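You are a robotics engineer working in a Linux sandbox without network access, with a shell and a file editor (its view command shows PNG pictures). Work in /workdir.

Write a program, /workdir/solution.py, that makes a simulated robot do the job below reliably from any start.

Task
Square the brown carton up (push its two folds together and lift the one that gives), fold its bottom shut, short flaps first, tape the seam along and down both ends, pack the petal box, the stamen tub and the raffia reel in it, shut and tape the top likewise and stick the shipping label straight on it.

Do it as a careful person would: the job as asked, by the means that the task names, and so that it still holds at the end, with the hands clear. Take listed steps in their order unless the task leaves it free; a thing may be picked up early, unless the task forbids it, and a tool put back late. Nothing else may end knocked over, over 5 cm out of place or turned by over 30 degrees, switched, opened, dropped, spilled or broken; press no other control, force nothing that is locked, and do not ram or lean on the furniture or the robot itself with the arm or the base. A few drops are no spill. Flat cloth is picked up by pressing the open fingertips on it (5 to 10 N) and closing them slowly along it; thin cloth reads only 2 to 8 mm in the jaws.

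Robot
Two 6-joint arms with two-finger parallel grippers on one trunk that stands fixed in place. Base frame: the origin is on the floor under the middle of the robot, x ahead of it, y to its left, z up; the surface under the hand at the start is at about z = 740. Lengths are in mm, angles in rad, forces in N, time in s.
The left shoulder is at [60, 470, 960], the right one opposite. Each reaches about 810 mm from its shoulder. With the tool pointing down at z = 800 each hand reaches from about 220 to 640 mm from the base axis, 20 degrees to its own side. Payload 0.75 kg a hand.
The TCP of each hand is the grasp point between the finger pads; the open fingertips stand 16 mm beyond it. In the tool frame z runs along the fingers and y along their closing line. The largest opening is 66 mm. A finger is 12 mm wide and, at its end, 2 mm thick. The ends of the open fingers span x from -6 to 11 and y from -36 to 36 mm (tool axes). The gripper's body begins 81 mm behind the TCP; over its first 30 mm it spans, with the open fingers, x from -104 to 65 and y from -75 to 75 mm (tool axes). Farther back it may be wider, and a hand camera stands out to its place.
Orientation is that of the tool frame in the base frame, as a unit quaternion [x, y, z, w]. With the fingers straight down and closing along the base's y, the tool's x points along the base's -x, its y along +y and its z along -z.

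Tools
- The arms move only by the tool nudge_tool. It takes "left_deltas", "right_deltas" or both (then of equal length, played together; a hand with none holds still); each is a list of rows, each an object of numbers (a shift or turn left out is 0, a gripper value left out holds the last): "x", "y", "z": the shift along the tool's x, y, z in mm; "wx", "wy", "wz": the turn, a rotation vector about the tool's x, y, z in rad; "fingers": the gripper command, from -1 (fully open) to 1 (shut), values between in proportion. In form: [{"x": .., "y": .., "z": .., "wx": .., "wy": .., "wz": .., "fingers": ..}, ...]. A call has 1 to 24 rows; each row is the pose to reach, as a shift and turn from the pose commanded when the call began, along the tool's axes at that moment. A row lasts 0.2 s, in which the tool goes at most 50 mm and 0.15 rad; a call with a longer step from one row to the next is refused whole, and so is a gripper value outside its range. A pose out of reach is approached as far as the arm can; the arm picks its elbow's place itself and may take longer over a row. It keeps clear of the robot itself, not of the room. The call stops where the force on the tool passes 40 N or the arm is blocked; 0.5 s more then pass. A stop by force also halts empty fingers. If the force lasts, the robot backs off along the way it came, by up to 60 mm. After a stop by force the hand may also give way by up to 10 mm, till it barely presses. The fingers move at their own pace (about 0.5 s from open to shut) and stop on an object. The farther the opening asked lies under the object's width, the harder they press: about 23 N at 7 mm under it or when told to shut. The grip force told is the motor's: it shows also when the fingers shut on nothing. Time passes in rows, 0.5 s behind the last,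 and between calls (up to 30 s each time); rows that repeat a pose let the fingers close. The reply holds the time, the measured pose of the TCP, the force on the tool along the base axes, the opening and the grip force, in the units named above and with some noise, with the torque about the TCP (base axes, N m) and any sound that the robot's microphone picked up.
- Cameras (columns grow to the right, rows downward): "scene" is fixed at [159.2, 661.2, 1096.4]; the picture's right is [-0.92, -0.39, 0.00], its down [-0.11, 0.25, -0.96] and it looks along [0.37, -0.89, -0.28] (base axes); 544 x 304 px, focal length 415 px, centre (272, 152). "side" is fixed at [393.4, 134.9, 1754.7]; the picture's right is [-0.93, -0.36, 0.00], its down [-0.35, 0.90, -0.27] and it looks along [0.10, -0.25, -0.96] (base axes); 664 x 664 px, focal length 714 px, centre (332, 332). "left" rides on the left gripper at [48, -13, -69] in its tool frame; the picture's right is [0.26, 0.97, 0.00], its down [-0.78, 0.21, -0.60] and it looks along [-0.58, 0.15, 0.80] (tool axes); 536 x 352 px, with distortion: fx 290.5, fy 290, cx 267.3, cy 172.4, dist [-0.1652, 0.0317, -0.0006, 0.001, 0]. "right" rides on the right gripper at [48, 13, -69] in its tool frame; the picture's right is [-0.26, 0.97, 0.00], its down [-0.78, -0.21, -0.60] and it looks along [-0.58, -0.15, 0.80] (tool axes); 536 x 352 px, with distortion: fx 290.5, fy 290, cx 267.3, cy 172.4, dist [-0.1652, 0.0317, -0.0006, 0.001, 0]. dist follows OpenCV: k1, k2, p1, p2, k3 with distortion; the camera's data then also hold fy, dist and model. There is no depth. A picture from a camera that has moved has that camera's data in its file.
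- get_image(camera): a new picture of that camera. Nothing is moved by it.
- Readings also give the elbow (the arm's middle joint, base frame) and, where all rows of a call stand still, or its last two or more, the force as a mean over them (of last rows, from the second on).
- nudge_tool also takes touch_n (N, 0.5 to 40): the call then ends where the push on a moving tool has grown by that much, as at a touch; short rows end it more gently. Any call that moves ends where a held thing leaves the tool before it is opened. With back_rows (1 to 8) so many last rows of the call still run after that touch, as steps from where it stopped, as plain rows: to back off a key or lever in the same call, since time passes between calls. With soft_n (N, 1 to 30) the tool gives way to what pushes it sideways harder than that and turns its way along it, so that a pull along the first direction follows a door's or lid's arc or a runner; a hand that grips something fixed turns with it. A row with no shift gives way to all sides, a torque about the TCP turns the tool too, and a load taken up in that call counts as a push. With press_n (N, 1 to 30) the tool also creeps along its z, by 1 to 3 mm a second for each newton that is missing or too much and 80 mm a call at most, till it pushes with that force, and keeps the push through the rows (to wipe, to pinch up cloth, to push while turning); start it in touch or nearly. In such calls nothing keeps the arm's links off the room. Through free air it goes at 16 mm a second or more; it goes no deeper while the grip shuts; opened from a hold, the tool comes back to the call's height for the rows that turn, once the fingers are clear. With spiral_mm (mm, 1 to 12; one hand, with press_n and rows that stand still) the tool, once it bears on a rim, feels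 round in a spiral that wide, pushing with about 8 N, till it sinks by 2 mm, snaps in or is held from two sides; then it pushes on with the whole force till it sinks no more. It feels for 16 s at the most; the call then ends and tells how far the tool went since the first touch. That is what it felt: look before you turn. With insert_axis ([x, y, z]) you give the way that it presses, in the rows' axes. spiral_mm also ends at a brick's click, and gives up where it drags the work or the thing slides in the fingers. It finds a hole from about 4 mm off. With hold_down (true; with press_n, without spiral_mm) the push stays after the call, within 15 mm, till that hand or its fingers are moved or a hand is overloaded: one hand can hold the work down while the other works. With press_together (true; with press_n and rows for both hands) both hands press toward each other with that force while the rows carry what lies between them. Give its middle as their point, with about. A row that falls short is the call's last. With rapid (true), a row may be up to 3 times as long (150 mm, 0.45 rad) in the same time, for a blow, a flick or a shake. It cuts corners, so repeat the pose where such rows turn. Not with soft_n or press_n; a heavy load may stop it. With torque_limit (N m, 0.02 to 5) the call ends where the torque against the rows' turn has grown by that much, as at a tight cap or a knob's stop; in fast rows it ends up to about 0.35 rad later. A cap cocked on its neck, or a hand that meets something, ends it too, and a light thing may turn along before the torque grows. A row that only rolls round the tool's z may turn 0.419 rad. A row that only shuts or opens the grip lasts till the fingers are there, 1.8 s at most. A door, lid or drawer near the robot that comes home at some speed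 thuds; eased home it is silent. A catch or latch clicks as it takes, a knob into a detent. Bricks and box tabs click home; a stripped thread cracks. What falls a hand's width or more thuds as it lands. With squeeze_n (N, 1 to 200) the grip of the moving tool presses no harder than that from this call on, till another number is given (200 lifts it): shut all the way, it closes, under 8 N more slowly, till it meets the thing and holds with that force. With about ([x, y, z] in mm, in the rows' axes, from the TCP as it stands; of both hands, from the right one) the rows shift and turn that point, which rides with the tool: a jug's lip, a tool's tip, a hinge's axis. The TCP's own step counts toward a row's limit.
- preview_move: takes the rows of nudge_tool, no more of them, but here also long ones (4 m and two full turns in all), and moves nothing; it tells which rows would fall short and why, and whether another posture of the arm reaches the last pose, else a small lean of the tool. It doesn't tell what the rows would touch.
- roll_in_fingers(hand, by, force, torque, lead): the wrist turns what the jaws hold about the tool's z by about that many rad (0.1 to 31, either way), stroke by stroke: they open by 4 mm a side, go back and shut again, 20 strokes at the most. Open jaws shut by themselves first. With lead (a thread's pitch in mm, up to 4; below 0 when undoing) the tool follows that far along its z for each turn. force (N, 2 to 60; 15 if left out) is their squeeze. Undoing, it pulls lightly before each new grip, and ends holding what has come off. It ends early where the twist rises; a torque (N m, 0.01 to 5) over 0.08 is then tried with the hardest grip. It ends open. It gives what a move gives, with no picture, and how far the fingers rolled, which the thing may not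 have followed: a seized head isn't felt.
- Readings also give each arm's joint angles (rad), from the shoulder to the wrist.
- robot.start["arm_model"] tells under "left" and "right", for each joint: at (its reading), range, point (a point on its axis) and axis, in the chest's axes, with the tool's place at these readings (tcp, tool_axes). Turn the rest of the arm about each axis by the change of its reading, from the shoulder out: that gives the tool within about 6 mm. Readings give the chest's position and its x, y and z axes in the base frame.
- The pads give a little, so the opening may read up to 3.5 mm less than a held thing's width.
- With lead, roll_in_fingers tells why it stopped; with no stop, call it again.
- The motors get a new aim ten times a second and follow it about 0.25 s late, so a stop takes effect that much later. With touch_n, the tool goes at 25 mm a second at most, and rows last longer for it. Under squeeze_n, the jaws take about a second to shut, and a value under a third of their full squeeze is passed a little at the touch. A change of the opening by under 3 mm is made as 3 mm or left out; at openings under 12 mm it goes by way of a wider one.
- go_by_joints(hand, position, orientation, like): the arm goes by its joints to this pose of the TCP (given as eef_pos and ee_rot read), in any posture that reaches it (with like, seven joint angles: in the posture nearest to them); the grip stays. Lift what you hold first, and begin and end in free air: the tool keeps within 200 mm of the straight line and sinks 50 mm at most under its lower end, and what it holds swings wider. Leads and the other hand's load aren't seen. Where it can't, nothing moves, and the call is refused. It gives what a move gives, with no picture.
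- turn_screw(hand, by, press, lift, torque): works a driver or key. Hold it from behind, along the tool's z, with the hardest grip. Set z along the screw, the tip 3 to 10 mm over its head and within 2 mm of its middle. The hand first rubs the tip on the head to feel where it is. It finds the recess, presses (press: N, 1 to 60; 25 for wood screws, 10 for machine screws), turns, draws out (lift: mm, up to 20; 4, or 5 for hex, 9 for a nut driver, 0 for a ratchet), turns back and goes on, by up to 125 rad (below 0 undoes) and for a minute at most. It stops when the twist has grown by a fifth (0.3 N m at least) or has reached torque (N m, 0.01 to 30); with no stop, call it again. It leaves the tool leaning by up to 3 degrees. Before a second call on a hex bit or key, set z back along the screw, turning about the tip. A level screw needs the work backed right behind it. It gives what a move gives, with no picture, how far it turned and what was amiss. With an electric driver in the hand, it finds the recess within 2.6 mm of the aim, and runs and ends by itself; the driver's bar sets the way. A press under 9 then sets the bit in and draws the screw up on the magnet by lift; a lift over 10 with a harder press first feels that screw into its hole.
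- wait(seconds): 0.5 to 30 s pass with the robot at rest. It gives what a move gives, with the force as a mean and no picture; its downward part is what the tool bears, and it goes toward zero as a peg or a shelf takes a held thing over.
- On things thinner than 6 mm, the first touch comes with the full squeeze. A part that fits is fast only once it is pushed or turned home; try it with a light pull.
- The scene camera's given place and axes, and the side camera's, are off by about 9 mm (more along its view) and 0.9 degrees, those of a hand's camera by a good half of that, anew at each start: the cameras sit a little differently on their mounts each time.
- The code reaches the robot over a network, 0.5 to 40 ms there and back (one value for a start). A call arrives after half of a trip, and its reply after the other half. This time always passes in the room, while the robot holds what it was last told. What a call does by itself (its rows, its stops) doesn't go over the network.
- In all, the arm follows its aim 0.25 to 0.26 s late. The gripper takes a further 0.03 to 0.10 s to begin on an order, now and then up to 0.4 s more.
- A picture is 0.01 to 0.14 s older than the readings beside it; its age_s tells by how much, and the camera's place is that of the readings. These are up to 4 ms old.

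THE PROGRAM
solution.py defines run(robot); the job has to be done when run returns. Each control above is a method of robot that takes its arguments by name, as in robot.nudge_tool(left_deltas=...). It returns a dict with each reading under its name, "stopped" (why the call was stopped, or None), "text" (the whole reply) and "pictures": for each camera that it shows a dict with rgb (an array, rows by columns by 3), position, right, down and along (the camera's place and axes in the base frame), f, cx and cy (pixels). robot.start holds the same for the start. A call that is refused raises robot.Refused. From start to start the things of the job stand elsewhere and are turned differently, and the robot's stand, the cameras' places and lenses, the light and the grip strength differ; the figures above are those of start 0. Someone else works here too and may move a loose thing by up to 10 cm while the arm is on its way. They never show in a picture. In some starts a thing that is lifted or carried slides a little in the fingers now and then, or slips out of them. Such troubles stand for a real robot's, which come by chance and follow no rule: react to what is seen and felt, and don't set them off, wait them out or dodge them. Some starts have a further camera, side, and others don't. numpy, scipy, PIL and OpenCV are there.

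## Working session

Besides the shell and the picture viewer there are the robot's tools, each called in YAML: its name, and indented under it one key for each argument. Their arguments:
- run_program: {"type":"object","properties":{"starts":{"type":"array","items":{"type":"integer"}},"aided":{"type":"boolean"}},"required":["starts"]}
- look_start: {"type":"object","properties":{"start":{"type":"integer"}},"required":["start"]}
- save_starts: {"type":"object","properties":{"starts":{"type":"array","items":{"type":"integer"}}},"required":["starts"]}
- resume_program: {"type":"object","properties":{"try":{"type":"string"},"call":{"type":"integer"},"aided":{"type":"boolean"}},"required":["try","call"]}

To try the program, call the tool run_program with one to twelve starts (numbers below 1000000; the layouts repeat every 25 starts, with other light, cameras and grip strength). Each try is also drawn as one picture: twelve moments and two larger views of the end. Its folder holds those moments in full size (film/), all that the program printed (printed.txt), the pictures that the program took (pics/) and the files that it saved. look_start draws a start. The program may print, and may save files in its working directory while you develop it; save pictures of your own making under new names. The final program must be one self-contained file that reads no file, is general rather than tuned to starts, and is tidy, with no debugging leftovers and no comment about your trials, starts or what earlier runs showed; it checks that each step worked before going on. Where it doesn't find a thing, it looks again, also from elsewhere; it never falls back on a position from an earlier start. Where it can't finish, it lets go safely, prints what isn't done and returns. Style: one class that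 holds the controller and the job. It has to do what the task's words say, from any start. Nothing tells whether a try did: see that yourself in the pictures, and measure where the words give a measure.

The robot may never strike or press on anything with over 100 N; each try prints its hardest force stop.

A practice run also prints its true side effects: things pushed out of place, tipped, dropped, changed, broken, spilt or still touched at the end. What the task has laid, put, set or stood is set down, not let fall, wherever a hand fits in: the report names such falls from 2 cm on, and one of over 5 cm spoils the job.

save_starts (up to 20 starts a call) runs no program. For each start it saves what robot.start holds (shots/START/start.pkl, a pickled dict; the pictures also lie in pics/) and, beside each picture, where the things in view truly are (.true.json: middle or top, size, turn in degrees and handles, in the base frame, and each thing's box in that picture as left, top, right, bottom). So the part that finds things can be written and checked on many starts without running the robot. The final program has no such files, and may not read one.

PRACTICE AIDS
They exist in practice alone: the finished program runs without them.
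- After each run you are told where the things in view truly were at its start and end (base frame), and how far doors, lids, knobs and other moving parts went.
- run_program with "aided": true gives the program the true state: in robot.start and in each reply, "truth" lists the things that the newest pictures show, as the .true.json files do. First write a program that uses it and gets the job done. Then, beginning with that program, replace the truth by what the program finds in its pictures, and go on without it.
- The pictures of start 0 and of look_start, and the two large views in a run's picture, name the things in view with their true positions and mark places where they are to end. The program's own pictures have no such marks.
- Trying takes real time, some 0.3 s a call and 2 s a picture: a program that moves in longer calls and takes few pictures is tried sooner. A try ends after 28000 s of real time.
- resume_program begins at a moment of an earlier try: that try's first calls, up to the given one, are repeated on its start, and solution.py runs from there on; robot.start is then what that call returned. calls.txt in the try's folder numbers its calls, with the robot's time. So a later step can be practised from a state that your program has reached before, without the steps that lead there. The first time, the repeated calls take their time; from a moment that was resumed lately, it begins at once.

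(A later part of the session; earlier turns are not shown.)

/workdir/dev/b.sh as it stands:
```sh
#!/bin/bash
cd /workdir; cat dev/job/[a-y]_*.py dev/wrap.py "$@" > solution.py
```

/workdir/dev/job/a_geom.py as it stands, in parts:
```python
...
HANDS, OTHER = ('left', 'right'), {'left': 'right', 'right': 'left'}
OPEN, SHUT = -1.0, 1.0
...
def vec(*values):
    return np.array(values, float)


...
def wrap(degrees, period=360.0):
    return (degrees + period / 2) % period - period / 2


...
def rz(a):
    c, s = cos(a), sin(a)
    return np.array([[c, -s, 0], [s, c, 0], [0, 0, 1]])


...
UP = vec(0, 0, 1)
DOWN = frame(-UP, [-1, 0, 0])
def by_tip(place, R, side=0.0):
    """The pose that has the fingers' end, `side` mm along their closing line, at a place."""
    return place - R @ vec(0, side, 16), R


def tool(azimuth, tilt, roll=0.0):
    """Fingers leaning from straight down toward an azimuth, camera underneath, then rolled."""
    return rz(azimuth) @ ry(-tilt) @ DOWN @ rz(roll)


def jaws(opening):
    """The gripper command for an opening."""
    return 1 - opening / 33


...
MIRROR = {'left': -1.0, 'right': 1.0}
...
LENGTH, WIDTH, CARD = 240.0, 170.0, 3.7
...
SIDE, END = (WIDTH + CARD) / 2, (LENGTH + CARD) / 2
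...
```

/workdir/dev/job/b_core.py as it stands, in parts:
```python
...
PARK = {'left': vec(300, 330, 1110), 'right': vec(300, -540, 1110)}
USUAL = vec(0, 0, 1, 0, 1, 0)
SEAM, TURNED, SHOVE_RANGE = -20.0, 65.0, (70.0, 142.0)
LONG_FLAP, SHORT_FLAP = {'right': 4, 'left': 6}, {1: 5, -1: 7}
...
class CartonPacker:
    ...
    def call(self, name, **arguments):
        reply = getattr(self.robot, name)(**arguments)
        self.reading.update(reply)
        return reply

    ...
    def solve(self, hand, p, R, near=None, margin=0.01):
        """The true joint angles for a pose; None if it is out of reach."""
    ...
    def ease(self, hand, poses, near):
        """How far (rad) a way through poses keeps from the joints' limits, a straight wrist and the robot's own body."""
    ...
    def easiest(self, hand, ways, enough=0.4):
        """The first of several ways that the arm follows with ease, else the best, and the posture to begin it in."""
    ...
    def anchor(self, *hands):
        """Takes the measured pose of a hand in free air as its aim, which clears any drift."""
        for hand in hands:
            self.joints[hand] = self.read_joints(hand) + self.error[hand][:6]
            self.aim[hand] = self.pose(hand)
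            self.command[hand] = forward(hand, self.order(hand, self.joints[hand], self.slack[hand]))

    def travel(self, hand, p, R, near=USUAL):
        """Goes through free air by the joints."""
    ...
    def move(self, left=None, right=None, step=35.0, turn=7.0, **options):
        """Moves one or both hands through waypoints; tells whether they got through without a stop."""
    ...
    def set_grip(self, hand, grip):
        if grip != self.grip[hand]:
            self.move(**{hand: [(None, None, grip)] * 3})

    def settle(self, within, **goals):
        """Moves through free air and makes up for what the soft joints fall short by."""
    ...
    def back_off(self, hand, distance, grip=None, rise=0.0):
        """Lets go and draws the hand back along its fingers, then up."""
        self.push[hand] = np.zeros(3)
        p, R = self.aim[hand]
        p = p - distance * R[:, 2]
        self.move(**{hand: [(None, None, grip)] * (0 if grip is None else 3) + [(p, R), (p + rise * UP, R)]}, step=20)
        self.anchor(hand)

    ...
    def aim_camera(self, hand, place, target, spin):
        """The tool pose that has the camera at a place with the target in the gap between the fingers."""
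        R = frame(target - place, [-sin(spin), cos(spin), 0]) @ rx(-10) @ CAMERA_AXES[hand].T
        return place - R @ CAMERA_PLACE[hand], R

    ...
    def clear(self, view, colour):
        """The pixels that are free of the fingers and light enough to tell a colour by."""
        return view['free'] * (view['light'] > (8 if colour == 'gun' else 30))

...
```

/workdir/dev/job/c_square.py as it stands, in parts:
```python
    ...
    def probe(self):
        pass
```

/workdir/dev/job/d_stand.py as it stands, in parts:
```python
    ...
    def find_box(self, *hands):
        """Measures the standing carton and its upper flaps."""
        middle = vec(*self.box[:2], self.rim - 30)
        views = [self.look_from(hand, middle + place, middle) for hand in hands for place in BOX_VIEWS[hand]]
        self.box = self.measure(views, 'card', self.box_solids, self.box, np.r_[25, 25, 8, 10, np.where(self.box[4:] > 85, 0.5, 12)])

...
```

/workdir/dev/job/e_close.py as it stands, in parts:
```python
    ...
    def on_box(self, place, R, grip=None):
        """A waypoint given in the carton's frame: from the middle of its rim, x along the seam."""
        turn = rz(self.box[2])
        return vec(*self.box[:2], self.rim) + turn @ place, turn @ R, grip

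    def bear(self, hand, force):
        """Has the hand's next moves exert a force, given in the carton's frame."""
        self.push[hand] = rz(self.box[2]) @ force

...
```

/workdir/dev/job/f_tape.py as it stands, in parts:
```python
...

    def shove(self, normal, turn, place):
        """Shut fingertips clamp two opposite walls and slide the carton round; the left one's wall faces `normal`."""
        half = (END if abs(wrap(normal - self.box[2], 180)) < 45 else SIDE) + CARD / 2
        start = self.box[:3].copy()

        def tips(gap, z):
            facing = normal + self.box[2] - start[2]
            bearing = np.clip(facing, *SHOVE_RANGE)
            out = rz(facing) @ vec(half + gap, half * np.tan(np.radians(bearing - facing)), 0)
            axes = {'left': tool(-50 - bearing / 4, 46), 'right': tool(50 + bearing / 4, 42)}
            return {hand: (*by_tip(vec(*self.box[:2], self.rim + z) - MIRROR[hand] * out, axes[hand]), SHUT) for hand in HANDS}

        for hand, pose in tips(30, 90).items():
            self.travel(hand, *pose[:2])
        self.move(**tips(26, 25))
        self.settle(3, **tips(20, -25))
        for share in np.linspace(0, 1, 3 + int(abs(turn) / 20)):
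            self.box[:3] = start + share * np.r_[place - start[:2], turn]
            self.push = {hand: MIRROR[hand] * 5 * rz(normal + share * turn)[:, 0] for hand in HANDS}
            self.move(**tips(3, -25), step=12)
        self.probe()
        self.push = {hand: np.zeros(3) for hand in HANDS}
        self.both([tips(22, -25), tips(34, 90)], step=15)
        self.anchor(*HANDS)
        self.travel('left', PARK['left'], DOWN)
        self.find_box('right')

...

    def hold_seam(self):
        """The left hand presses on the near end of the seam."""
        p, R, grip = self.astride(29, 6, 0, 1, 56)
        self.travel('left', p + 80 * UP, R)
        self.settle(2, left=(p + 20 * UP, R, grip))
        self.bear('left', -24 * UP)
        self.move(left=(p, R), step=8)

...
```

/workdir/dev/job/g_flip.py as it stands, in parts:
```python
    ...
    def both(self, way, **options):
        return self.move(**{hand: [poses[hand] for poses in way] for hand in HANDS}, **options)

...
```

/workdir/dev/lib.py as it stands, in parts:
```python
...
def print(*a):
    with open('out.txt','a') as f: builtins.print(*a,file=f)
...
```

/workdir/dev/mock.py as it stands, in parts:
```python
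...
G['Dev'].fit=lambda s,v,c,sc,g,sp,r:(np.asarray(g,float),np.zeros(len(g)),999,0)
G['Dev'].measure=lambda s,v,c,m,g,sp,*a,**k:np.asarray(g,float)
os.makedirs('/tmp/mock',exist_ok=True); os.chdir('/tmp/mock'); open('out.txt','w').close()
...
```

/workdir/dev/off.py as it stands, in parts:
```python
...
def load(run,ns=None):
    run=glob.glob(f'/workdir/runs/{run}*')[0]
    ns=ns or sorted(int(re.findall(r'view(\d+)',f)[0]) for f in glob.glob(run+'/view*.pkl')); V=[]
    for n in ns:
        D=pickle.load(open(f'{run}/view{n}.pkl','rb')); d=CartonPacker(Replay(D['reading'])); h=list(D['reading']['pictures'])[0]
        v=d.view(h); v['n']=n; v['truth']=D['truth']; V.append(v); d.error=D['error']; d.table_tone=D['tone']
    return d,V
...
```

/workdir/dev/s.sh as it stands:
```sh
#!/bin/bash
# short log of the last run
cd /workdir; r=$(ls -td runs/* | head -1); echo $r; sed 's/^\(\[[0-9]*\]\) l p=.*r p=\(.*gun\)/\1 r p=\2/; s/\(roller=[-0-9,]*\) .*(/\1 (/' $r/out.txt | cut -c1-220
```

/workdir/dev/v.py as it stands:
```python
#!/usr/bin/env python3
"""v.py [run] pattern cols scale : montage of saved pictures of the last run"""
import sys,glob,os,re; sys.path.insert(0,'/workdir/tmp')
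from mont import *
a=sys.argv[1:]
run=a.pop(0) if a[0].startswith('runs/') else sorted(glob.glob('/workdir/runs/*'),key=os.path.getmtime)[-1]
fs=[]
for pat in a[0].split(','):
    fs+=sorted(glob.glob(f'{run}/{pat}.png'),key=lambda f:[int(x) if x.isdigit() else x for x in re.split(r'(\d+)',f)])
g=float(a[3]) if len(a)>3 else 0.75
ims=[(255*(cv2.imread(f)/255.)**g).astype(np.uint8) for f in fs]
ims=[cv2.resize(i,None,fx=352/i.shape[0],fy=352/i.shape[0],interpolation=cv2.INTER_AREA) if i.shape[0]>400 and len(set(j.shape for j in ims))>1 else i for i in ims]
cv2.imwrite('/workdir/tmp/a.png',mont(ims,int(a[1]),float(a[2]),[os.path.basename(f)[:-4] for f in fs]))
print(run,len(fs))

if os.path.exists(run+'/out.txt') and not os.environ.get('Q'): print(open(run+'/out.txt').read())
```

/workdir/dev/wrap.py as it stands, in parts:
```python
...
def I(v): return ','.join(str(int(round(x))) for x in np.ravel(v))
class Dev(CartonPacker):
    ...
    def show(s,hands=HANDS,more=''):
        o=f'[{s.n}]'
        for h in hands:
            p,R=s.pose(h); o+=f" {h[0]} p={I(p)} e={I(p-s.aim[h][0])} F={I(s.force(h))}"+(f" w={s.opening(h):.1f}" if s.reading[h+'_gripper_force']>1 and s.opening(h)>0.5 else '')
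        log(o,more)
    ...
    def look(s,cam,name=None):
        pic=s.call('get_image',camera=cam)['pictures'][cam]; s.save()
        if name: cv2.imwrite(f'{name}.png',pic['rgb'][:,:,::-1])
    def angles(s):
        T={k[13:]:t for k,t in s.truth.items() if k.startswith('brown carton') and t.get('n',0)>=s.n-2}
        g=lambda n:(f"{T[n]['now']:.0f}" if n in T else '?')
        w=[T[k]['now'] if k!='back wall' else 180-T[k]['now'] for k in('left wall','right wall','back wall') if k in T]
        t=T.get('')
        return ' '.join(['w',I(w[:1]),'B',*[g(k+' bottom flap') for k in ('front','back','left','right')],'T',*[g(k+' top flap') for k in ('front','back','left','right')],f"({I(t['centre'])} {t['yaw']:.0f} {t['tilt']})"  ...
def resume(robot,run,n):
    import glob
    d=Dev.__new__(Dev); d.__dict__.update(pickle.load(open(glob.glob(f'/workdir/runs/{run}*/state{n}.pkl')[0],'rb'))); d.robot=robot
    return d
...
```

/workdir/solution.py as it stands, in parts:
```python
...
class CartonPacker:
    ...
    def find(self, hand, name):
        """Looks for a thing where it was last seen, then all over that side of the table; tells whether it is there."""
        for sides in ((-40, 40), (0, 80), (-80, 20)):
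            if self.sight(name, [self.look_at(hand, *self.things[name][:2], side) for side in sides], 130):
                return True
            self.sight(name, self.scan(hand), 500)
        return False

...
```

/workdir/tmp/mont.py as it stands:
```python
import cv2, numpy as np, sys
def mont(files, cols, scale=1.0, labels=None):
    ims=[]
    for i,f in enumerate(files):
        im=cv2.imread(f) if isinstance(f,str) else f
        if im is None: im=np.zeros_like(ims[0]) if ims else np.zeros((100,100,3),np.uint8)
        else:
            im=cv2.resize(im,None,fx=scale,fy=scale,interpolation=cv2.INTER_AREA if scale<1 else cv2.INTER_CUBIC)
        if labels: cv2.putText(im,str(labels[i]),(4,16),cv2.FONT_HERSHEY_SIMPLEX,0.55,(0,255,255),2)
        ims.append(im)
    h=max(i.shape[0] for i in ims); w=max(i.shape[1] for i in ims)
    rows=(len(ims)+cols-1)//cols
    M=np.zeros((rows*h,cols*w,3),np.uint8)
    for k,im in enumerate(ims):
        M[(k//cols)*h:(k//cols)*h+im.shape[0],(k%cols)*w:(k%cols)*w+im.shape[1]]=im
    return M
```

```bash
cd /workdir; python3 - <<'E'
p='/workdir/dev/job/f_tape.py'; s=open(p).read()
a=s.index("    def shove(self"); b=s.index("    def hold_seam")
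s=s[:a]+'''    def stroke(self, normal, turn, place):
        """The way of shut fingertips that clamp two opposite walls and slide the carton round.

        The left one's wall faces `normal` at first. Each station holds both hands' poses and the way that wall faces.
        """
        half = (END if abs(wrap(normal - self.box[2], 180)) < 45 else SIDE) + CARD / 2
        shares = np.linspace(0, 1, 3 + int(abs(turn) / 20))
        for share, gap, z in [(0, 30, 80), (0, 26, 20), (0, 20, -25), *[(share, 3, -25) for share in shares], (1, 22, -25), (1, 30, 80)]:
            facing, middle = normal + share * turn, vec(*(self.box[:2] + share * (place - self.box[:2])), self.rim + z)
            axes = {'left': tool(-50 - facing / 4, np.interp(facing, (50, 85), (54, 46))), 'right': tool(50 + facing / 4, 42)}
            out = rz(facing)[:, 0]
            yield {hand: (*by_tip(middle - MIRROR[hand] * (half + gap) * out, axes[hand]), SHUT) for hand in HANDS}, out

    def shove(self, stroke):
        way = [poses for poses, _ in stroke]
        for hand in HANDS:
            self.travel(hand, *way[0][hand][:2])
        self.move(**way[1])
        self.settle(3, **way[2])
        for poses, out in stroke[3:-2]:
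            self.push = {hand: MIRROR[hand] * 10 * out for hand in HANDS}
            self.move(**poses, step=12)
        self.probe()
        self.push = {hand: np.zeros(3) for hand in HANDS}
        self.both(way[-2:], step=15)
        self.anchor(*HANDS)
        self.travel('left', PARK['left'], DOWN)

    def place_box(self, place, yaw):
        """Brings the shut carton to a place and a heading, by strokes as long as the arms can follow."""
        for _ in range(9):
            turn = yaw - self.box[2]
            if abs(turn) < 5 and np.linalg.norm(place - self.box[:2]) < 15:
                return
            choices = [(normal, np.clip(normal + share * turn, 46, 162) - normal) for share in np.linspace(1, 0, 19)
                       for normal in 40 + (self.box[2] - 40) % 90 + vec(0, 90) if normal < 165]
            for normal, by in sorted(choices, key=lambda choice: abs(turn - choice[1])):
                stroke = list(self.stroke(normal, by, place))
                if all(self.ease(hand, [poses[hand] for poses, _ in stroke], USUAL) > 0.08 for hand in HANDS):
                    break
            else:
                raise RuntimeError('the carton is out of reach')
            log(' stroke', round(normal), round(by))
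            self.shove(stroke)
            self.box[:3] = *place, self.box[2] + by
            self.find_box('right')
        raise RuntimeError('the carton does not stay where it is slid')

'''+s[b:]
open(p,'w').write(s)
E
sed -i 's/SEAM, TURNED, SHOVE_RANGE = -20.0, 65.0, (70.0, 142.0)/SEAM, TURNED = -20.0, 65.0/' dev/job/b_core.py
cat > tmp/o7.py <<'E'
exec(open('/workdir/dev/off.py').read())
d,V=load('101'); d.error={h:np.zeros(15) for h in HANDS}
o=[]
log=lambda *a:o.append(a[1:])
d.shove=lambda s:None
def fb(h): d.box[2]-=3*np.sign(o[-1][1])*(abs(o[-1][1])>10); d.box[:2]+=np.random.uniform(-8,8,2)
d.find_box=fb
for rim in (843,927):
  for x in (410,450,490):
    d.rim=rim; d.box=vec(x,-145,-200,90,90,90,90,90); o.clear()
    try: d.place_box(vec(x,-140),-20); d.place_box(vec(x,-200),4)
    except RuntimeError as e: o.append(e)
    print(rim,x,o)
E
python3 tmp/o7.py
cat > dev/f7.py <<'E'
def main(robot):
    d=resume(robot,'106_start9',983)
    d.box[2]-=180; d.place_box(d.work,SEAM)
E
bash dev/b.sh dev/f7.py
```

```text
843 410 [(70, 92), (69, 91), (67, 27)]
843 450 [(70, 92), (69, 91), (67, 27)]
843 490 [(70, 92), (69, 86), (62, 8), (70, 24)]
927 410 [(70, 92), (69, 91), (67, 27)]
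927 450 [(70, 92), (69, 91), (67, 27)]
927 490 [(70, 92), (69, 76), (52, 18), (67, 27)]
```

resume_program:
  try: "106_start9"
  call: 983
  aided: true

```text
start 9: the program ran to its end; ended at 1124 s after 61 calls; force stops 0; side effects: none; picture: runs/108_start9/film.png
truly, at the start (base frame, mm): brown carton middle [433.0, -36.0, 742.0], turned -104.0 degrees; petal box middle [319.0, 286.0, 760.0], turned -106.0 degrees; brown carton inside top [390.0, -25.0, 828.0], turned -104.0 degrees; stamen tub middle [453.0, 343.0, 769.0], turned -90.0 degrees; raffia reel middle [442.0, 235.0, 765.0], turned -84.0 degrees; shipping label middle [560.0, 308.0, 815.0], turned -118.0 degrees; brown carton left bottom flap middle [354.0, 19.0, 749.0], turned to 0.0 degrees (shut 90.0, open 0.0); brown carton front bottom flap middle [342.0, -14.0, 742.0], turned to 0.0 degrees (shut 90.0, open 0.0); brown carton left wall middle [441.0, -2.0, 749.0], turned to 2.0 degrees (shut 90.0, open 0.0); brown carton back bottom flap middle [302.0, -179.0, 752.0], turned to 0.0 degrees (shut 90.0, open 0.0); brown carton back wall middle [393.0, -201.0, 752.0], turned to 178.0 degrees (shut 90.0, open 0.0); brown carton left top flap middle [529.0, -23.0, 749.0], turned to 0.0 degrees (shut 90.0, open 0.0); brown carton front top flap middle [524.0, -58.0, 742.0], turned to 0.0 degrees (shut 90.0, open 0.0); brown carton back top flap middle [484.0, -223.0, 752.0], turned to 0.0 degrees (shut 90.0, open 0.0); label feeder middle [583.0, 296.0, 777.0], turned -118.0 degrees; carton leaflet middle [776.0, -47.0, 873.0], turned -77.0 degrees
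truly, at the end (base frame, mm): brown carton middle [448.0, -63.0, 792.0], turned -20.0 degrees; shipping label middle [560.0, 308.0, 815.0], turned -118.0 degrees; brown carton back top flap middle [410.0, -187.0, 843.0], turned to 90.1 degrees (shut 90.0, open 0.0); brown carton right top flap middle [495.0, -174.0, 839.0], turned to 89.9 degrees (shut 90.0, open 0.0); brown carton back wall middle [395.0, -228.0, 793.0], turned to 92.2 degrees (shut 90.0, open 0.0); red tape gun middle [549.0, -493.0, 769.0], turned 8.0 degrees; brown carton right wall middle [536.0, -187.0, 792.0], turned to 87.8 degrees (shut 90.0, open 0.0); brown carton front top flap middle [434.0, -103.0, 843.0], turned to 90.2 degrees (shut 90.0, open 0.0); brown carton left top flap middle [348.0, -117.0, 839.0], turned to 89.9 degrees (shut 90.0, open 0.0); brown carton left wall middle [307.0, -104.0, 792.0], turned to 87.8 degrees (shut 90.0, open 0.0); label feeder middle [583.0, 296.0, 777.0], turned -118.0 degrees
truly, parts that move: brown carton left bottom flap turns from 90 (shut) to 0 (open) degrees: 0 at the start, 0 to 0 on the way, 0 at the end; brown carton front bottom flap turns from 90 (shut) to 0 (open) degrees: 0 at the start, 0 to 90 on the way, 90 at the end; brown carton left wall turns from 90 (shut) to 0 (open) degrees: 2 at the start, 2 to 87.8 on the way, 87.8 at the end; brown carton back bottom flap turns from 90 (shut) to 0 (open) degrees: 0 at the start, 0 to 0 on the way, 0 at the end; brown carton back wall turns from 90 (shut) to 0 (open) degrees: 178 at the start, 92.2 to 178 on the way, 92.2 at the end; brown carton left top flap turns from 90 (shut) to 0 (open) degrees: 0 at the start, 0 to 90 on the way, 89.9 at the end; brown carton front top flap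 turns from 90 (shut) to 0 (open) degrees: 0 at the start, 0 to 90.3 on the way, 90.2 at the end; brown carton back top flap turns from 90 (shut) to 0 (open) degrees: 0 at the start, 0 to 90.3 on the way, 90.1 at the end
```

```bash
cd /workdir; bash dev/s.sh | sed 's/ B [0-9? ]* T/ T/' | grep -v "heard\|seen gun"
```

```text
runs/108_start9
 stroke 69 93
[995] l p=336,-99,829 e=3,1,0 F=-16,15,3 r p=514,-186,833 e=6,-6,3 F=4,-10,0 w 88 T 90 90 90 90 (503,-178,794 -113 91)
  seen card [ 423.5 -141.5 -111.6   91.6   90.    90.    90.    90. ] [0.3 0.4 0.2 0.4 0.5 0.5 0.5 0.5] 257 59
 stroke 68 92
[1018] l p=305,-82,829 e=4,3,-1 F=-12,12,3 r p=543,-200,834 e=4,-6,3 F=2,-8,0 w 88 T 90 90 90 90 (478,-29,794 -28 90)
  seen card [ 438.6 -103.8  -27.8   92.8   90.1   90.    90.1   90. ] [0.4 0.4 0.3 0.5 0.5 0.5 0.5 0.5] 160 123
 stroke 62 8
[1035] l p=447,-44,832 e=0,-1,3 F=0,12,3 r p=388,-234,830 e=3,2,0 F=2,-4,-5 w 88 T 90 90 90 90 (449,-61,793 -20 90)
  seen card [ 423.6 -142.3  -20.6   94.2   90.1   90.    90.1   90. ] [0.3 0.3 0.3 0.3 0.5 0.5 0.5 0.5] 188 85
```

```bash
cd /workdir; ls runs/107_start9/pics | tail -3; ls runs/101_start9/pics | tail -5; python3 - <<'E'
import cv2,glob,numpy as np
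fs=sorted(glob.glob('runs/107_start9/pics/*.png'),key=lambda f:int(f.split('/')[-1].split('_')[0]))[-2:]+sorted(glob.glob('runs/101_start9/pics/*.png'),key=lambda f:int(f.split('/')[-1].split('_')[0]))[-3:-1]
ims=[(255*(cv2.imread(f)/255.)**.8).astype(np.uint8) for f in fs]
cv2.imwrite('tmp/a.png',cv2.resize(np.vstack([np.hstack(ims[:2]),np.hstack(ims[2:])]),None,fx=1.3,fy=1.3))
E
python3 -c "
import pickle;L=pickle.load(open('tmp/layouts.pkl','rb'))
print(L[9]['shipping label']);print(L[9]['label feeder'])
for k in range(25): t=L[k]; print(k,[round(x) for x in t['brown carton']['centre'][:2]],[round(x) for x in t['shipping label']['centre'][:2]],t['shipping label']['yaw']+90,end=' | ')"
```

```text
1276_right.png
1279_right.json
1279_right.png
604_left.png
607_left.json
607_left.png
610_left.json
610_left.png
{'name': 'shipping label', 'centre': [560.0, 308.0, 815.0], 'size': [76.0, 114.0, 0.0], 'yaw': -118.0, 'tilt': 0, 'foot_top_z': [814.0, 816.0], 'box': [186, 130, 280, 209]}
{'name': 'label feeder', 'centre': [583.0, 296.0, 777.0], 'size': [120.0, 118.0, 75.0], 'yaw': -118.0, 'tilt': 0, 'foot_top_z': [740.0, 815.0], 'box': [165, 114, 272, 224]}
0 [514, -193] [615, 104] 2.0 | 1 [392, -128] [582, 106] 25.0 | 2 [435, -215] [549, 55] 0.0 | 3 [535, -165] [649, 105] 0.0 | 4 [481, -191] [535, 132] 34.0 | 5 [434, -282] [590, 54] 1.0 | 6 [499, -199] [562, 56] 1.0 | 7 [458, -187] [567, 79] 20.0 | 8 [395, -196] [535, 145] -22.0 | 9 [433, -36] [560, 308] -28.0 | 10 [485, -115] [599, 155] 0.0 | 11 [516, -50] [622, 204] -13.0 | 12 [476, -81] [553, 159] -10.0 | 13 [484, -89] [585, 124] 37.0 | 14 [447, -156] [579, 133] -8.0 | 15 [500, -205] [630, 144] -19.0 | 16 [403, -209] [515, 60] 1.0 | 17 [507, -146] [573, 155] 13.0 | 18 [388, -218] [503, 118] 2.0 | 19 [385, -165] [499, 105] 0.0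 | 20 [489, -201] [636, 147] -18.0 | 21 [452, -134] [525, 128] -13.0 | 22 [435, -15] [549, 255] 0.0 | 23 [531, -194] [585, 87] 30.0 | 24 [435, -107] [586, 195] -6.0 | 
```

View /workdir/tmp/a.png

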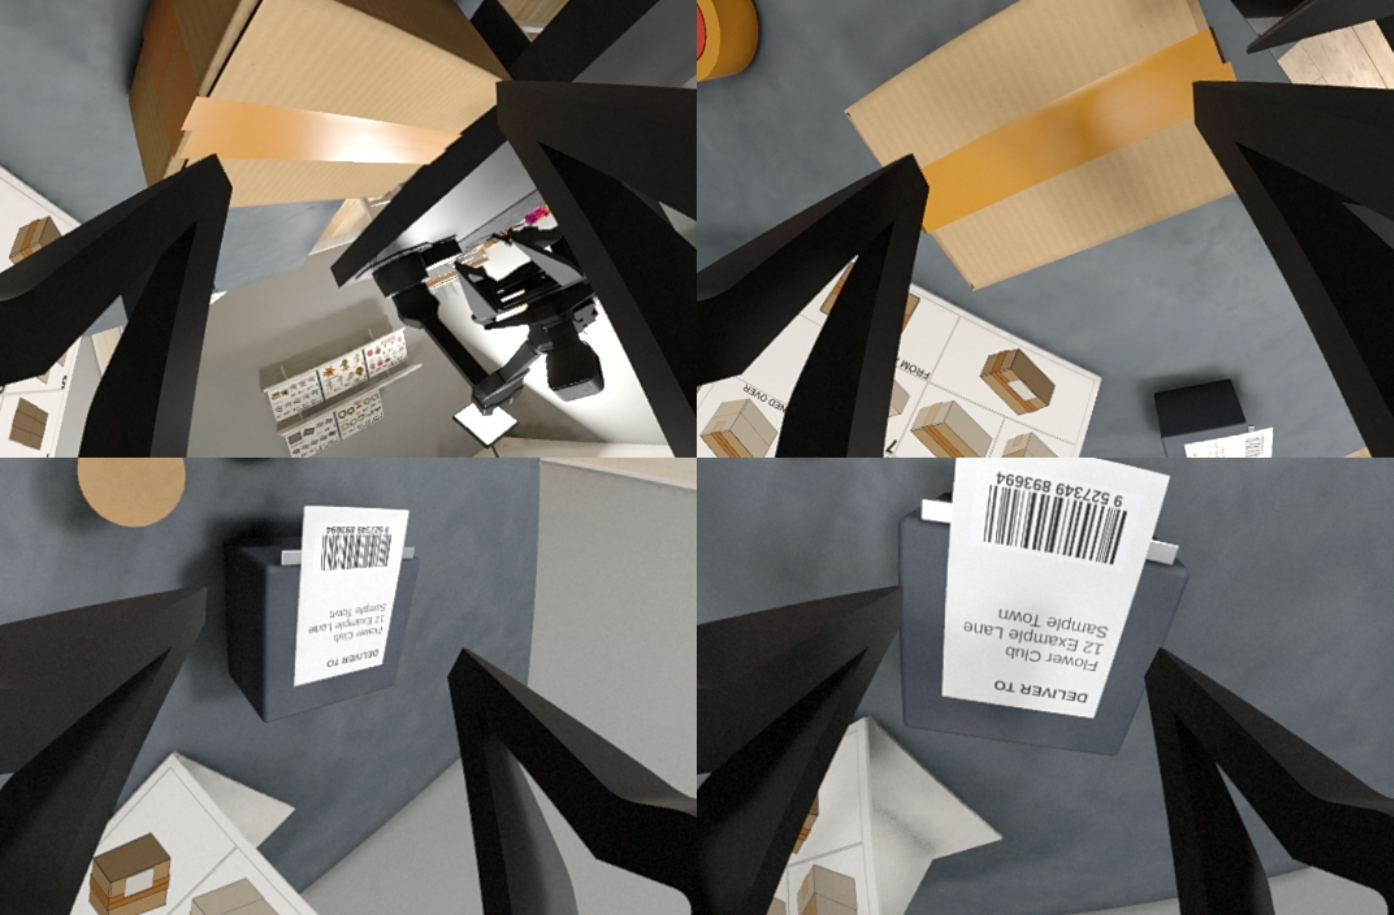

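```bash
cd /workdir; ls runs/107_start9/state118*; cat > dev/f7.py <<'E'
def main(robot):
    d=resume(robot,'107_start9',1183); d.travel('right',PARK['right'],DOWN)
    for k,(pl,t) in enumerate((((600,130,960),(770,90,830)),((620,20,940),(760,-20,830)))):
        for spin in (180,165,195,0):
            pose=d.aim_camera('left',vec(*pl),vec(*t),spin)
            if d.solve('left',*pose,USUAL,0.05) is not None: break
        d.travel('left',*pose); d.set_grip('left',OPEN); d.call('wait',seconds=0.5); d.look('left',f'p{k}')
    d.travel('left',PARK['left'],DOWN)
E
bash dev/b.sh dev/f7.py; python3 dev/mock.py 107 1183; ls tmp/*leaf* pics 2>/dev/null | head
```

```text
runs/107_start9/state1180.pkl
runs/107_start9/state1181.pkl
runs/107_start9/state1182.pkl
runs/107_start9/state1183.pkl
runs/107_start9/state1184.pkl
runs/107_start9/state1186.pkl
runs/107_start9/state1187.pkl
runs/107_start9/state1189.pkl
TRACE RuntimeError("a place is out of the left arm's reach") 
   main: d.travel('left',*pose); d.set_grip('left',OPEN); d.call('wait',seconds=0.5); d.look('left',f'p{k}')

pics:
```

```bash
cd /workdir; cat > dev/f7.py <<'E'
def main(robot):
    d=resume(robot,'107_start9',1183); d.travel('right',PARK['right'],DOWN)
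    for k,(pl,t) in enumerate((((640,110,930),(770,80,830)),((650,30,900),(760,10,810)))):
        for spin in (180,165,195,150,210,0,-30,30,-60,60,-90,90):
            pose=d.aim_camera('left',vec(*pl),vec(*t),spin)
            if d.solve('left',*pose,USUAL,0.05) is not None: break
        d.travel('left',pose[0]+vec(-60,30,80),pose[1]); d.set_grip('left',OPEN); d.move(left=pose); d.call('wait',seconds=0.5); d.look('left',f'p{k}'); d.move(left=(pose[0]+vec(-60,30,80),pose[1])); log(spin)
    d.travel('left',PARK['left'],DOWN)
E
bash dev/b.sh dev/f7.py; python3 dev/mock.py 107 1183
```

```text
TRACE RuntimeError("a place is out of the left arm's reach") 
   main: d.travel('left',pose[0]+vec(-60,30,80),pose[1]); d.set_grip('left',OPEN); d.move(left=pose); d.call('wait',sec
```

```bash
cd /workdir; python3 - <<'E'
import cv2,glob,numpy as np
a=cv2.imread('runs/107_start9/pics/1279_right.png')[220:352,130:330]; b=cv2.imread('runs/101_start9/pics/607_left.png'); b=cv2.imread('runs/101_start9/pics/604_left.png')[220:352,40:240]
cv2.imwrite('tmp/a.png',cv2.resize(np.hstack([a,b]),None,fx=4,fy=4,interpolation=cv2.INTER_CUBIC))
E
```

```text
(no output)
```

View /workdir/tmp/a.png

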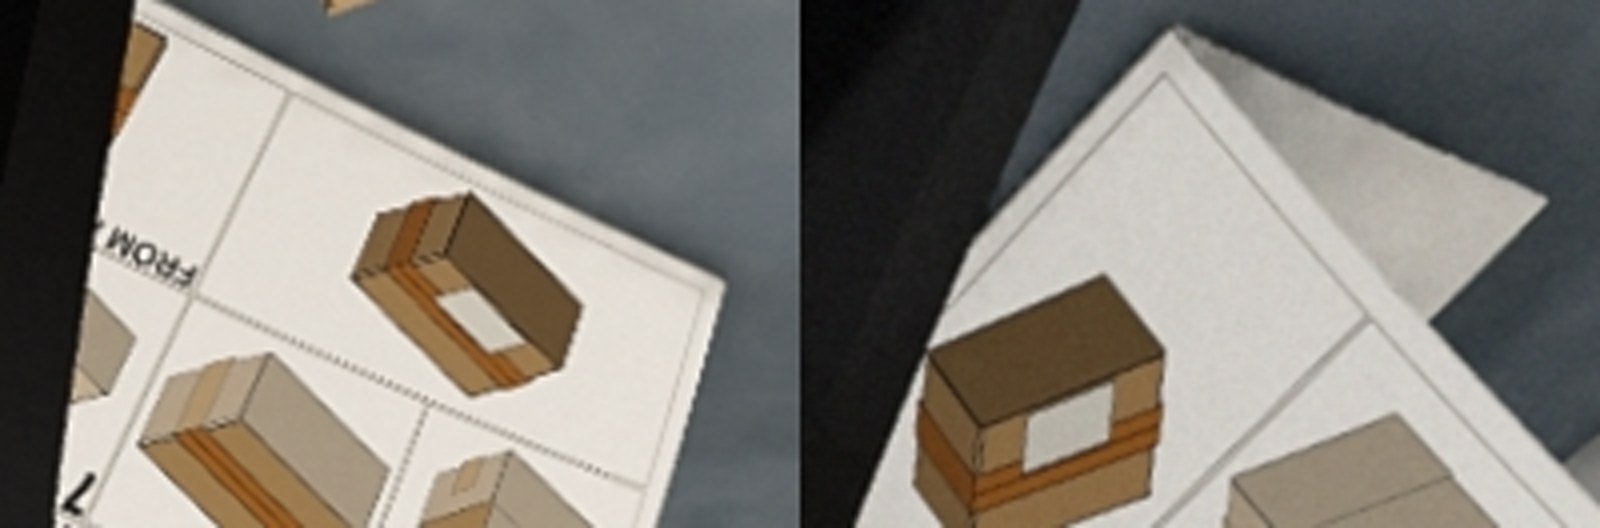

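```bash
cd /workdir; cat > dev/job/i_label.py <<'E'

    # ------------------------------------------------------------ labelling

    def label_grip(self, end, yaw, pitch, roll, slant=0.0):
        """The left hand's pose with the label's free end, at a place, between fingers that point down by `pitch`."""
        R = tool(yaw + slant, 90 - pitch, roll)
        return end + 21 * rz(yaw)[:, 0] - 16 * R[:, 2], R
E
cat > dev/f7.py <<'E'
def lab(d):
    d.look('scene',f'p{d.n}'); d.look('left',f'q{d.n}'); t=d.truth['shipping label']; f=d.truth['label feeder']; d.show(['left'],f"lab {I(t['centre'])} {t['yaw']+90} {t['tilt']} z{t['foot_top_z']} feeder {I(f['centre'])} {f['yaw']+90}")
def main(robot):
    d=resume(robot,'107_start9',1183); d.travel('right',PARK['right'],DOWN)
    d.find('left','label'); x,y,yaw=d.things['label']; ahead=rz(yaw)[:,0]
    end=vec(x,y,815)-57*ahead
    for roll in (90,-90):
        p,R=d.label_grip(end,yaw,15,roll); way=[(p-50*ahead+110*UP,R),(p-50*ahead,R),(p,R),(p-60*ahead+30*UP,R)]
        log(roll,[round(d.ease('left',way,n),2) for n in (USUAL,vec(0,0,1,1,-1,-1),vec(0,0,1,-1,-1,1))])
    def ways():
        for roll in (90,-90):
            p,R=d.label_grip(end,yaw,15,roll); yield [(p-50*ahead+110*UP,R),(p-50*ahead,R),(p,R),(p-60*ahead+30*UP,R)]
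    way,posture=d.easiest('left',ways()); p,R=way[2]
    d.travel('left',*way[0],posture); d.move(left=(*way[1],jaws(34))); d.settle(1.5,left=way[1]); lab(d)
    d.move(left=way[2],step=10); d.settle(1,left=way[2]); lab(d); d.set_grip('left',SHUT); lab(d)
    for back,up in ((10,2),(25,6),(50,15),(90,40),(110,100)):
        d.move(left=(p-back*ahead+up*UP,R),step=8); lab(d)
E
bash dev/b.sh dev/f7.py; sed -i "s/^G\['Dev'\].measure=/G['Dev'].spot=lambda s,v,c,so,h,y,w:(next(t for t in s.things.values() if w(t[0],t[1])),1.0)\nG['Dev'].measure=/" dev/mock.py; V=1 python3 dev/mock.py 107 1183 | cut -c1-150 | head -8
```

```text
  spot label [560. 308. -28.] 1.0
90 [np.float64(0.58), np.float64(0.58), np.float64(0.58)]
-90 [np.float64(0.26), np.float64(0.26), np.float64(0.58)]
[1200] l p=472,357,809 e=2,2,-10 F=-1,1,-5 lab 560,308,815 -28.0 0 z[814.0, 816.0] feeder 583,296,777 -28.0
[1208] l p=515,330,808 e=0,-2,-11 F=-1,1,-5 lab 560,308,815 -28.0 0 z[814.0, 816.0] feeder 583,296,777 -28.0
[1211] l p=515,330,808 e=0,-2,-11 F=-1,1,-5 lab 560,308,815 -28.0 0 z[814.0, 816.0] feeder 583,296,777 -28.0
[1214] l p=506,338,822 e=0,1,0 F=-1,1,-5 lab 560,308,815 -28.0 0 z[814.0, 816.0] feeder 583,296,777 -28.0
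[1217] l p=493,345,826 e=0,1,0 F=-1,1,-5 lab 560,308,815 -28.0 0 z[814.0, 816.0] feeder 583,296,777 -28.0
```

resume_program:
  try: "107_start9"
  call: 1183
  aided: true

```text
start 9: the program ran to its end; ended at 1318 s after 40 calls; force stops 0; side effects: parcel label is still touched; picture: runs/109_start9/film.png
truly, at the start (base frame, mm): brown carton middle [433.0, -36.0, 742.0], turned -104.0 degrees; petal box middle [319.0, 286.0, 760.0], turned -106.0 degrees; brown carton inside top [390.0, -25.0, 828.0], turned -104.0 degrees; stamen tub middle [453.0, 343.0, 769.0], turned -90.0 degrees; raffia reel middle [442.0, 235.0, 765.0], turned -84.0 degrees; shipping label middle [560.0, 308.0, 815.0], turned -118.0 degrees; brown carton left bottom flap middle [354.0, 19.0, 749.0], turned to 0.0 degrees (shut 90.0, open 0.0); brown carton front bottom flap middle [342.0, -14.0, 742.0], turned to 0.0 degrees (shut 90.0, open 0.0); brown carton left wall middle [441.0, -2.0, 749.0], turned to 2.0 degrees (shut 90.0, open 0.0); brown carton back bottom flap middle [302.0, -179.0, 752.0], turned to 0.0 degrees (shut 90.0, open 0.0); brown carton back wall middle [393.0, -201.0, 752.0], turned to 178.0 degrees (shut 90.0, open 0.0); brown carton left top flap middle [529.0, -23.0, 749.0], turned to 0.0 degrees (shut 90.0, open 0.0); brown carton front top flap middle [524.0, -58.0, 742.0], turned to 0.0 degrees (shut 90.0, open 0.0); brown carton back top flap middle [484.0, -223.0, 752.0], turned to 0.0 degrees (shut 90.0, open 0.0); label feeder middle [583.0, 296.0, 777.0], turned -118.0 degrees; carton leaflet middle [776.0, -47.0, 873.0], turned -77.0 degrees
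truly, at the end (base frame, mm): brown carton middle [452.0, -67.0, 792.0], turned -20.0 degrees; shipping label middle [458.0, 363.0, 900.0], turned -118.0 degrees; label feeder middle [583.0, 296.0, 777.0], turned -118.0 degrees; red tape gun middle [556.0, -496.0, 769.0], turned 9.0 degrees
truly, parts that move: brown carton left bottom flap turns from 90 (shut) to 0 (open) degrees: 0 at the start, 0 to 0 on the way, 0 at the end; brown carton front bottom flap turns from 90 (shut) to 0 (open) degrees: 0 at the start, 0 to 0 on the way, 0 at the end; brown carton left wall turns from 90 (shut) to 0 (open) degrees: 2 at the start, 2 to 87.8 on the way, 87.8 at the end; brown carton back bottom flap turns from 90 (shut) to 0 (open) degrees: 0 at the start, 0 to 0 on the way, 0 at the end; brown carton back wall turns from 90 (shut) to 0 (open) degrees: 178 at the start, 92.2 to 178 on the way, 92.2 at the end; brown carton left top flap turns from 90 (shut) to 0 (open) degrees: 0 at the start, 0 to 90 on the way, 90 at the end; brown carton front top flap turns from 90 (shut) to 0 (open) degrees: 0 at the start, 0 to 90.3 on the way, 90.3 at the end; brown carton back top flap turns from 90 (shut) to 0 (open) degrees: 0 at the start, 0 to 90.3 on the way, 90.3 at the end
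```

```bash
cd /workdir; python3 dev/v.py 'p*,q*' 4 0.7 | cut -c1-170
```

```text
/workdir/runs/109_start9 16
  spot label [558. 312. -30.] 0.85
  seen white [556.  312.5 -28.3] [0.3 0.3 0.4] 103 4
90 [np.float64(0.57), np.float64(0.57), np.float64(0.57)]
-90 [np.float64(0.28), np.float64(0.28), np.float64(0.57)]
[1197] l p=467,360,820 e=0,0,0 F=-4,1,3 lab 560,308,815 -28.0 0 z[814.0, 816.0] feeder 583,296,777 -28.0
[1205] l p=513,337,824 e=3,0,5 F=-3,0,3 lab 560,308,815 -28.0 0 z[814.0, 816.0] feeder 583,296,777 -28.0
[1208] l p=514,337,823 e=3,0,4 F=-5,1,2 lab 561,307,821 -28.0 3 z[815.0, 827.0] feeder 583,296,777 -28.0
[1211] l p=504,343,824 e=2,1,3 F=4,-2,-6 lab 551,313,821 -28.0 4 z[815.0, 828.0] feeder 583,296,777 -28.0
[1214] l p=491,349,827 e=2,0,2 F=3,-1,-6 lab 538,320,823 -28.0 8 z[815.0, 830.0] feeder 583,296,777 -28.0
[1217] l p=469,360,837 e=2,-1,3 F=4,-1,-6 lab 516,331,828 -28.0 14 z[815.0, 840.0] feeder 583,296,777 -28.0
[1220] l p=434,380,861 e=2,0,2 F=3,-1,-5 lab 477,354,840 -28.0 29 z[816.0, 865.0] feeder 583,296,777 -28.0
[1223] l p=415,389,922 e=1,1,3 F=4,0,-6 lab 458,363,900 -28.0 29 z[876.0, 925.0] feeder 583,296,777 -28.0
```

View /workdir/tmp/a.png

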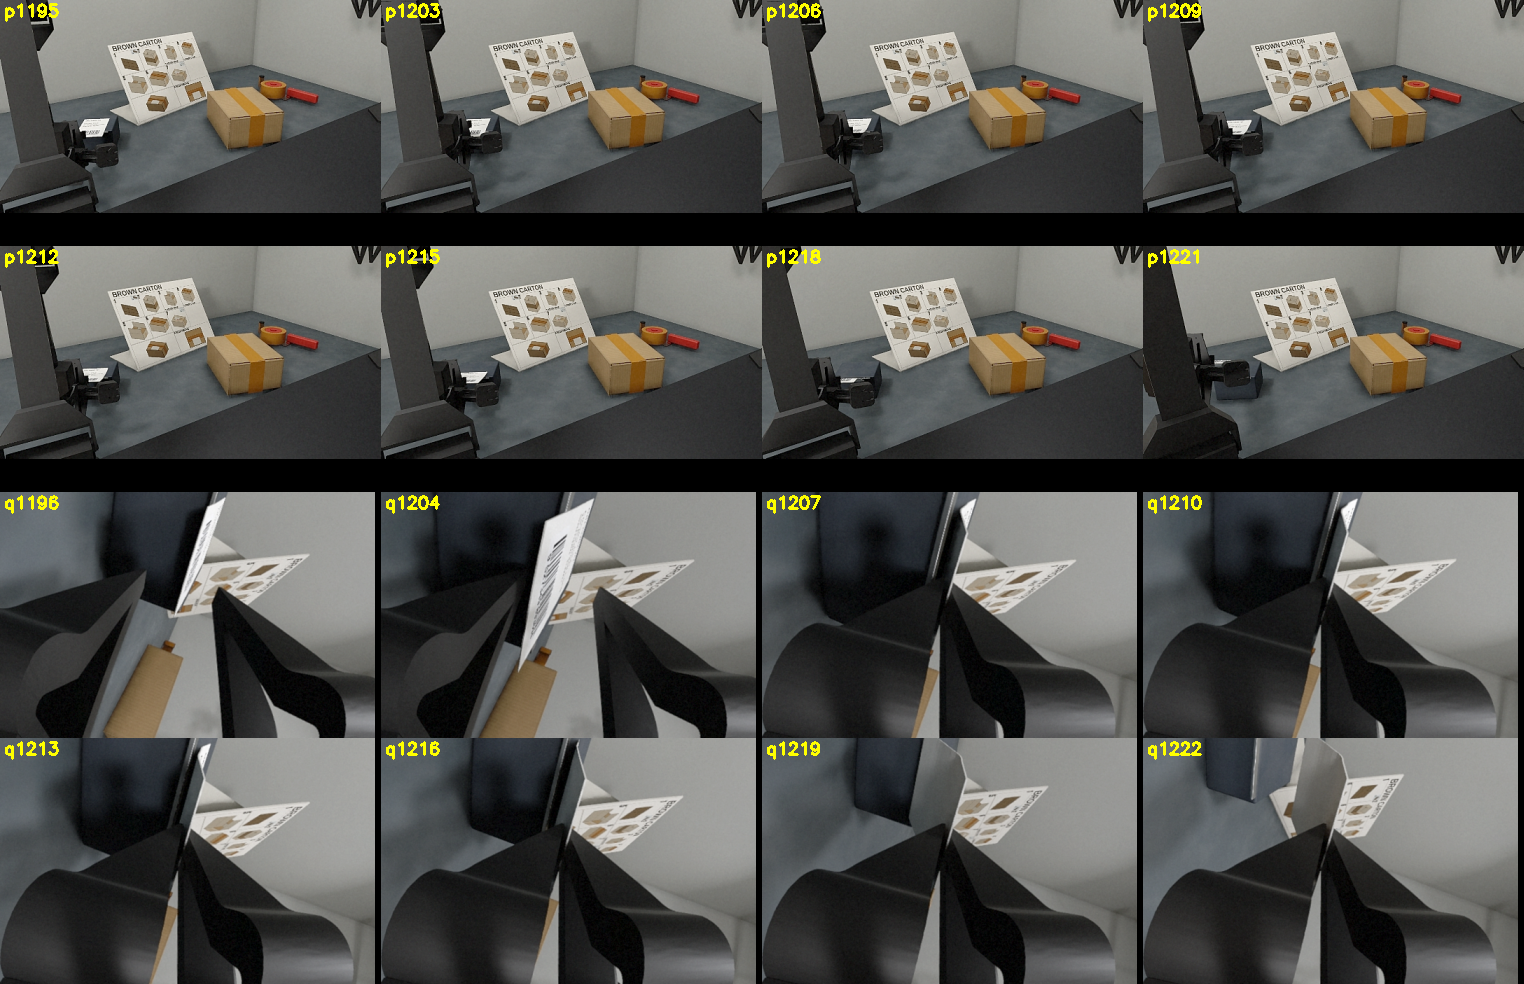

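```bash
cd /workdir; cat > dev/f7.py <<'E'
def lab(d):
    d.look('scene',f'p{d.n}'); t=d.truth['shipping label']; d.show(HANDS,f"lab {I((vec(*t['centre'])+(-2.2,2.8,0)-vec(*d.box[:2],d.rim))@rz(d.box[2]))} {t['yaw']+90} {t['tilt']} z{t['foot_top_z']} {d.angles().split('T')[1]}")
def main(robot):
    d=resume(robot,'109_start9',1223); d.find_box('right')
    def at(x,z,pitch=22): return d.label_grip(d.on_box(vec(x,41,CARD/2+z),DOWN)[0],d.box[2],pitch,90)
    p,R=d.aim['left']; d.move(left=[(vec(p[0],p[1],970),R),at(-60,110)],step=25)
    d.settle(1,left=at(-52,72)); lab(d)
    for x,z in ((-52,56),(-60,42),(-67,28),(-71,15),(-72,6)):
        d.move(left=at(x,z),step=6); lab(d)
    def tip(x,z): return d.on_box(*by_tip(vec(x,41,CARD/2+z),tool(150,20)),SHUT)
    d.travel('right',*tip(25,90)[:2]); d.settle(2,right=tip(25,15)); d.bear('right',-8*UP); d.move(right=tip(25,0),step=6); lab(d)
    d.move(right=tip(-12,0),step=6); lab(d)
    d.move(left=[(None,None,jaws(8))]*3); lab(d)
    p,R=d.aim['left']; back=-rz(d.box[2])[:,0]
    for b,u in ((12,2),(26,4),(50,20)):
        d.move(left=(p+b*back+u*UP,R),step=6); lab(d)
    d.move(right=tip(-60,0),step=6); lab(d)
    d.back_off('right',0,None,100); lab(d); d.look('side','q1')
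E
bash dev/b.sh dev/f7.py; python3 dev/mock.py 109 1223
```

```text
mock ok
```

resume_program:
  try: "109_start9"
  call: 1223
  aided: true

```text
start 9: the program ran to its end; ended at 1356 s after 43 calls; force stops 0; side effects: none; picture: runs/110_start9/film.png
truly, at the start (base frame, mm): brown carton middle [433.0, -36.0, 742.0], turned -104.0 degrees; petal box middle [319.0, 286.0, 760.0], turned -106.0 degrees; brown carton inside top [390.0, -25.0, 828.0], turned -104.0 degrees; stamen tub middle [453.0, 343.0, 769.0], turned -90.0 degrees; raffia reel middle [442.0, 235.0, 765.0], turned -84.0 degrees; shipping label middle [560.0, 308.0, 815.0], turned -118.0 degrees; brown carton left bottom flap middle [354.0, 19.0, 749.0], turned to 0.0 degrees (shut 90.0, open 0.0); brown carton front bottom flap middle [342.0, -14.0, 742.0], turned to 0.0 degrees (shut 90.0, open 0.0); brown carton left wall middle [441.0, -2.0, 749.0], turned to 2.0 degrees (shut 90.0, open 0.0); brown carton back bottom flap middle [302.0, -179.0, 752.0], turned to 0.0 degrees (shut 90.0, open 0.0); brown carton back wall middle [393.0, -201.0, 752.0], turned to 178.0 degrees (shut 90.0, open 0.0); brown carton left top flap middle [529.0, -23.0, 749.0], turned to 0.0 degrees (shut 90.0, open 0.0); brown carton front top flap middle [524.0, -58.0, 742.0], turned to 0.0 degrees (shut 90.0, open 0.0); brown carton back top flap middle [484.0, -223.0, 752.0], turned to 0.0 degrees (shut 90.0, open 0.0); label feeder middle [583.0, 296.0, 777.0], turned -118.0 degrees; carton leaflet middle [776.0, -47.0, 873.0], turned -77.0 degrees
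truly, at the end (base frame, mm): brown carton middle [402.0, -47.0, 792.0], turned -19.0 degrees; shipping label middle [374.0, -85.0, 845.0], turned -109.0 degrees; brown carton left top flap middle [303.0, -103.0, 839.0], turned to 90.0 degrees (shut 90.0, open 0.0); brown carton front top flap middle [388.0, -88.0, 843.0], turned to 90.3 degrees (shut 90.0, open 0.0); brown carton left wall middle [262.0, -91.0, 792.0], turned to 87.8 degrees (shut 90.0, open 0.0); brown carton back top flap middle [366.0, -172.0, 843.0], turned to 90.1 degrees (shut 90.0, open 0.0); brown carton right top flap middle [451.0, -156.0, 839.0], turned to 90.0 degrees (shut 90.0, open 0.0); brown carton back wall middle [353.0, -213.0, 792.0], turned to 92.2 degrees (shut 90.0, open 0.0); brown carton right wall middle [493.0, -169.0, 792.0], turned to 87.8 degrees (shut 90.0, open 0.0); carton leaflet middle [776.0, -47.0, 873.0], turned -77.0 degrees
truly, parts that move: brown carton left bottom flap turns from 90 (shut) to 0 (open) degrees: 0 at the start, 0 to 0 on the way, 0 at the end; brown carton front bottom flap turns from 90 (shut) to 0 (open) degrees: 0 at the start, 0 to 0 on the way, 0 at the end; brown carton left wall turns from 90 (shut) to 0 (open) degrees: 2 at the start, 2 to 87.8 on the way, 87.8 at the end; brown carton back bottom flap turns from 90 (shut) to 0 (open) degrees: 0 at the start, 0 to 0 on the way, 0 at the end; brown carton back wall turns from 90 (shut) to 0 (open) degrees: 178 at the start, 92.2 to 178 on the way, 92.2 at the end; brown carton left top flap turns from 90 (shut) to 0 (open) degrees: 0 at the start, 0 to 90 on the way, 90 at the end; brown carton front top flap turns from 90 (shut) to 0 (open) degrees: 0 at the start, 0 to 90.3 on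 the way, 90.3 at the end; brown carton back top flap turns from 90 (shut) to 0 (open) degrees: 0 at the start, 0 to 90.3 on the way, 90.1 at the end
```

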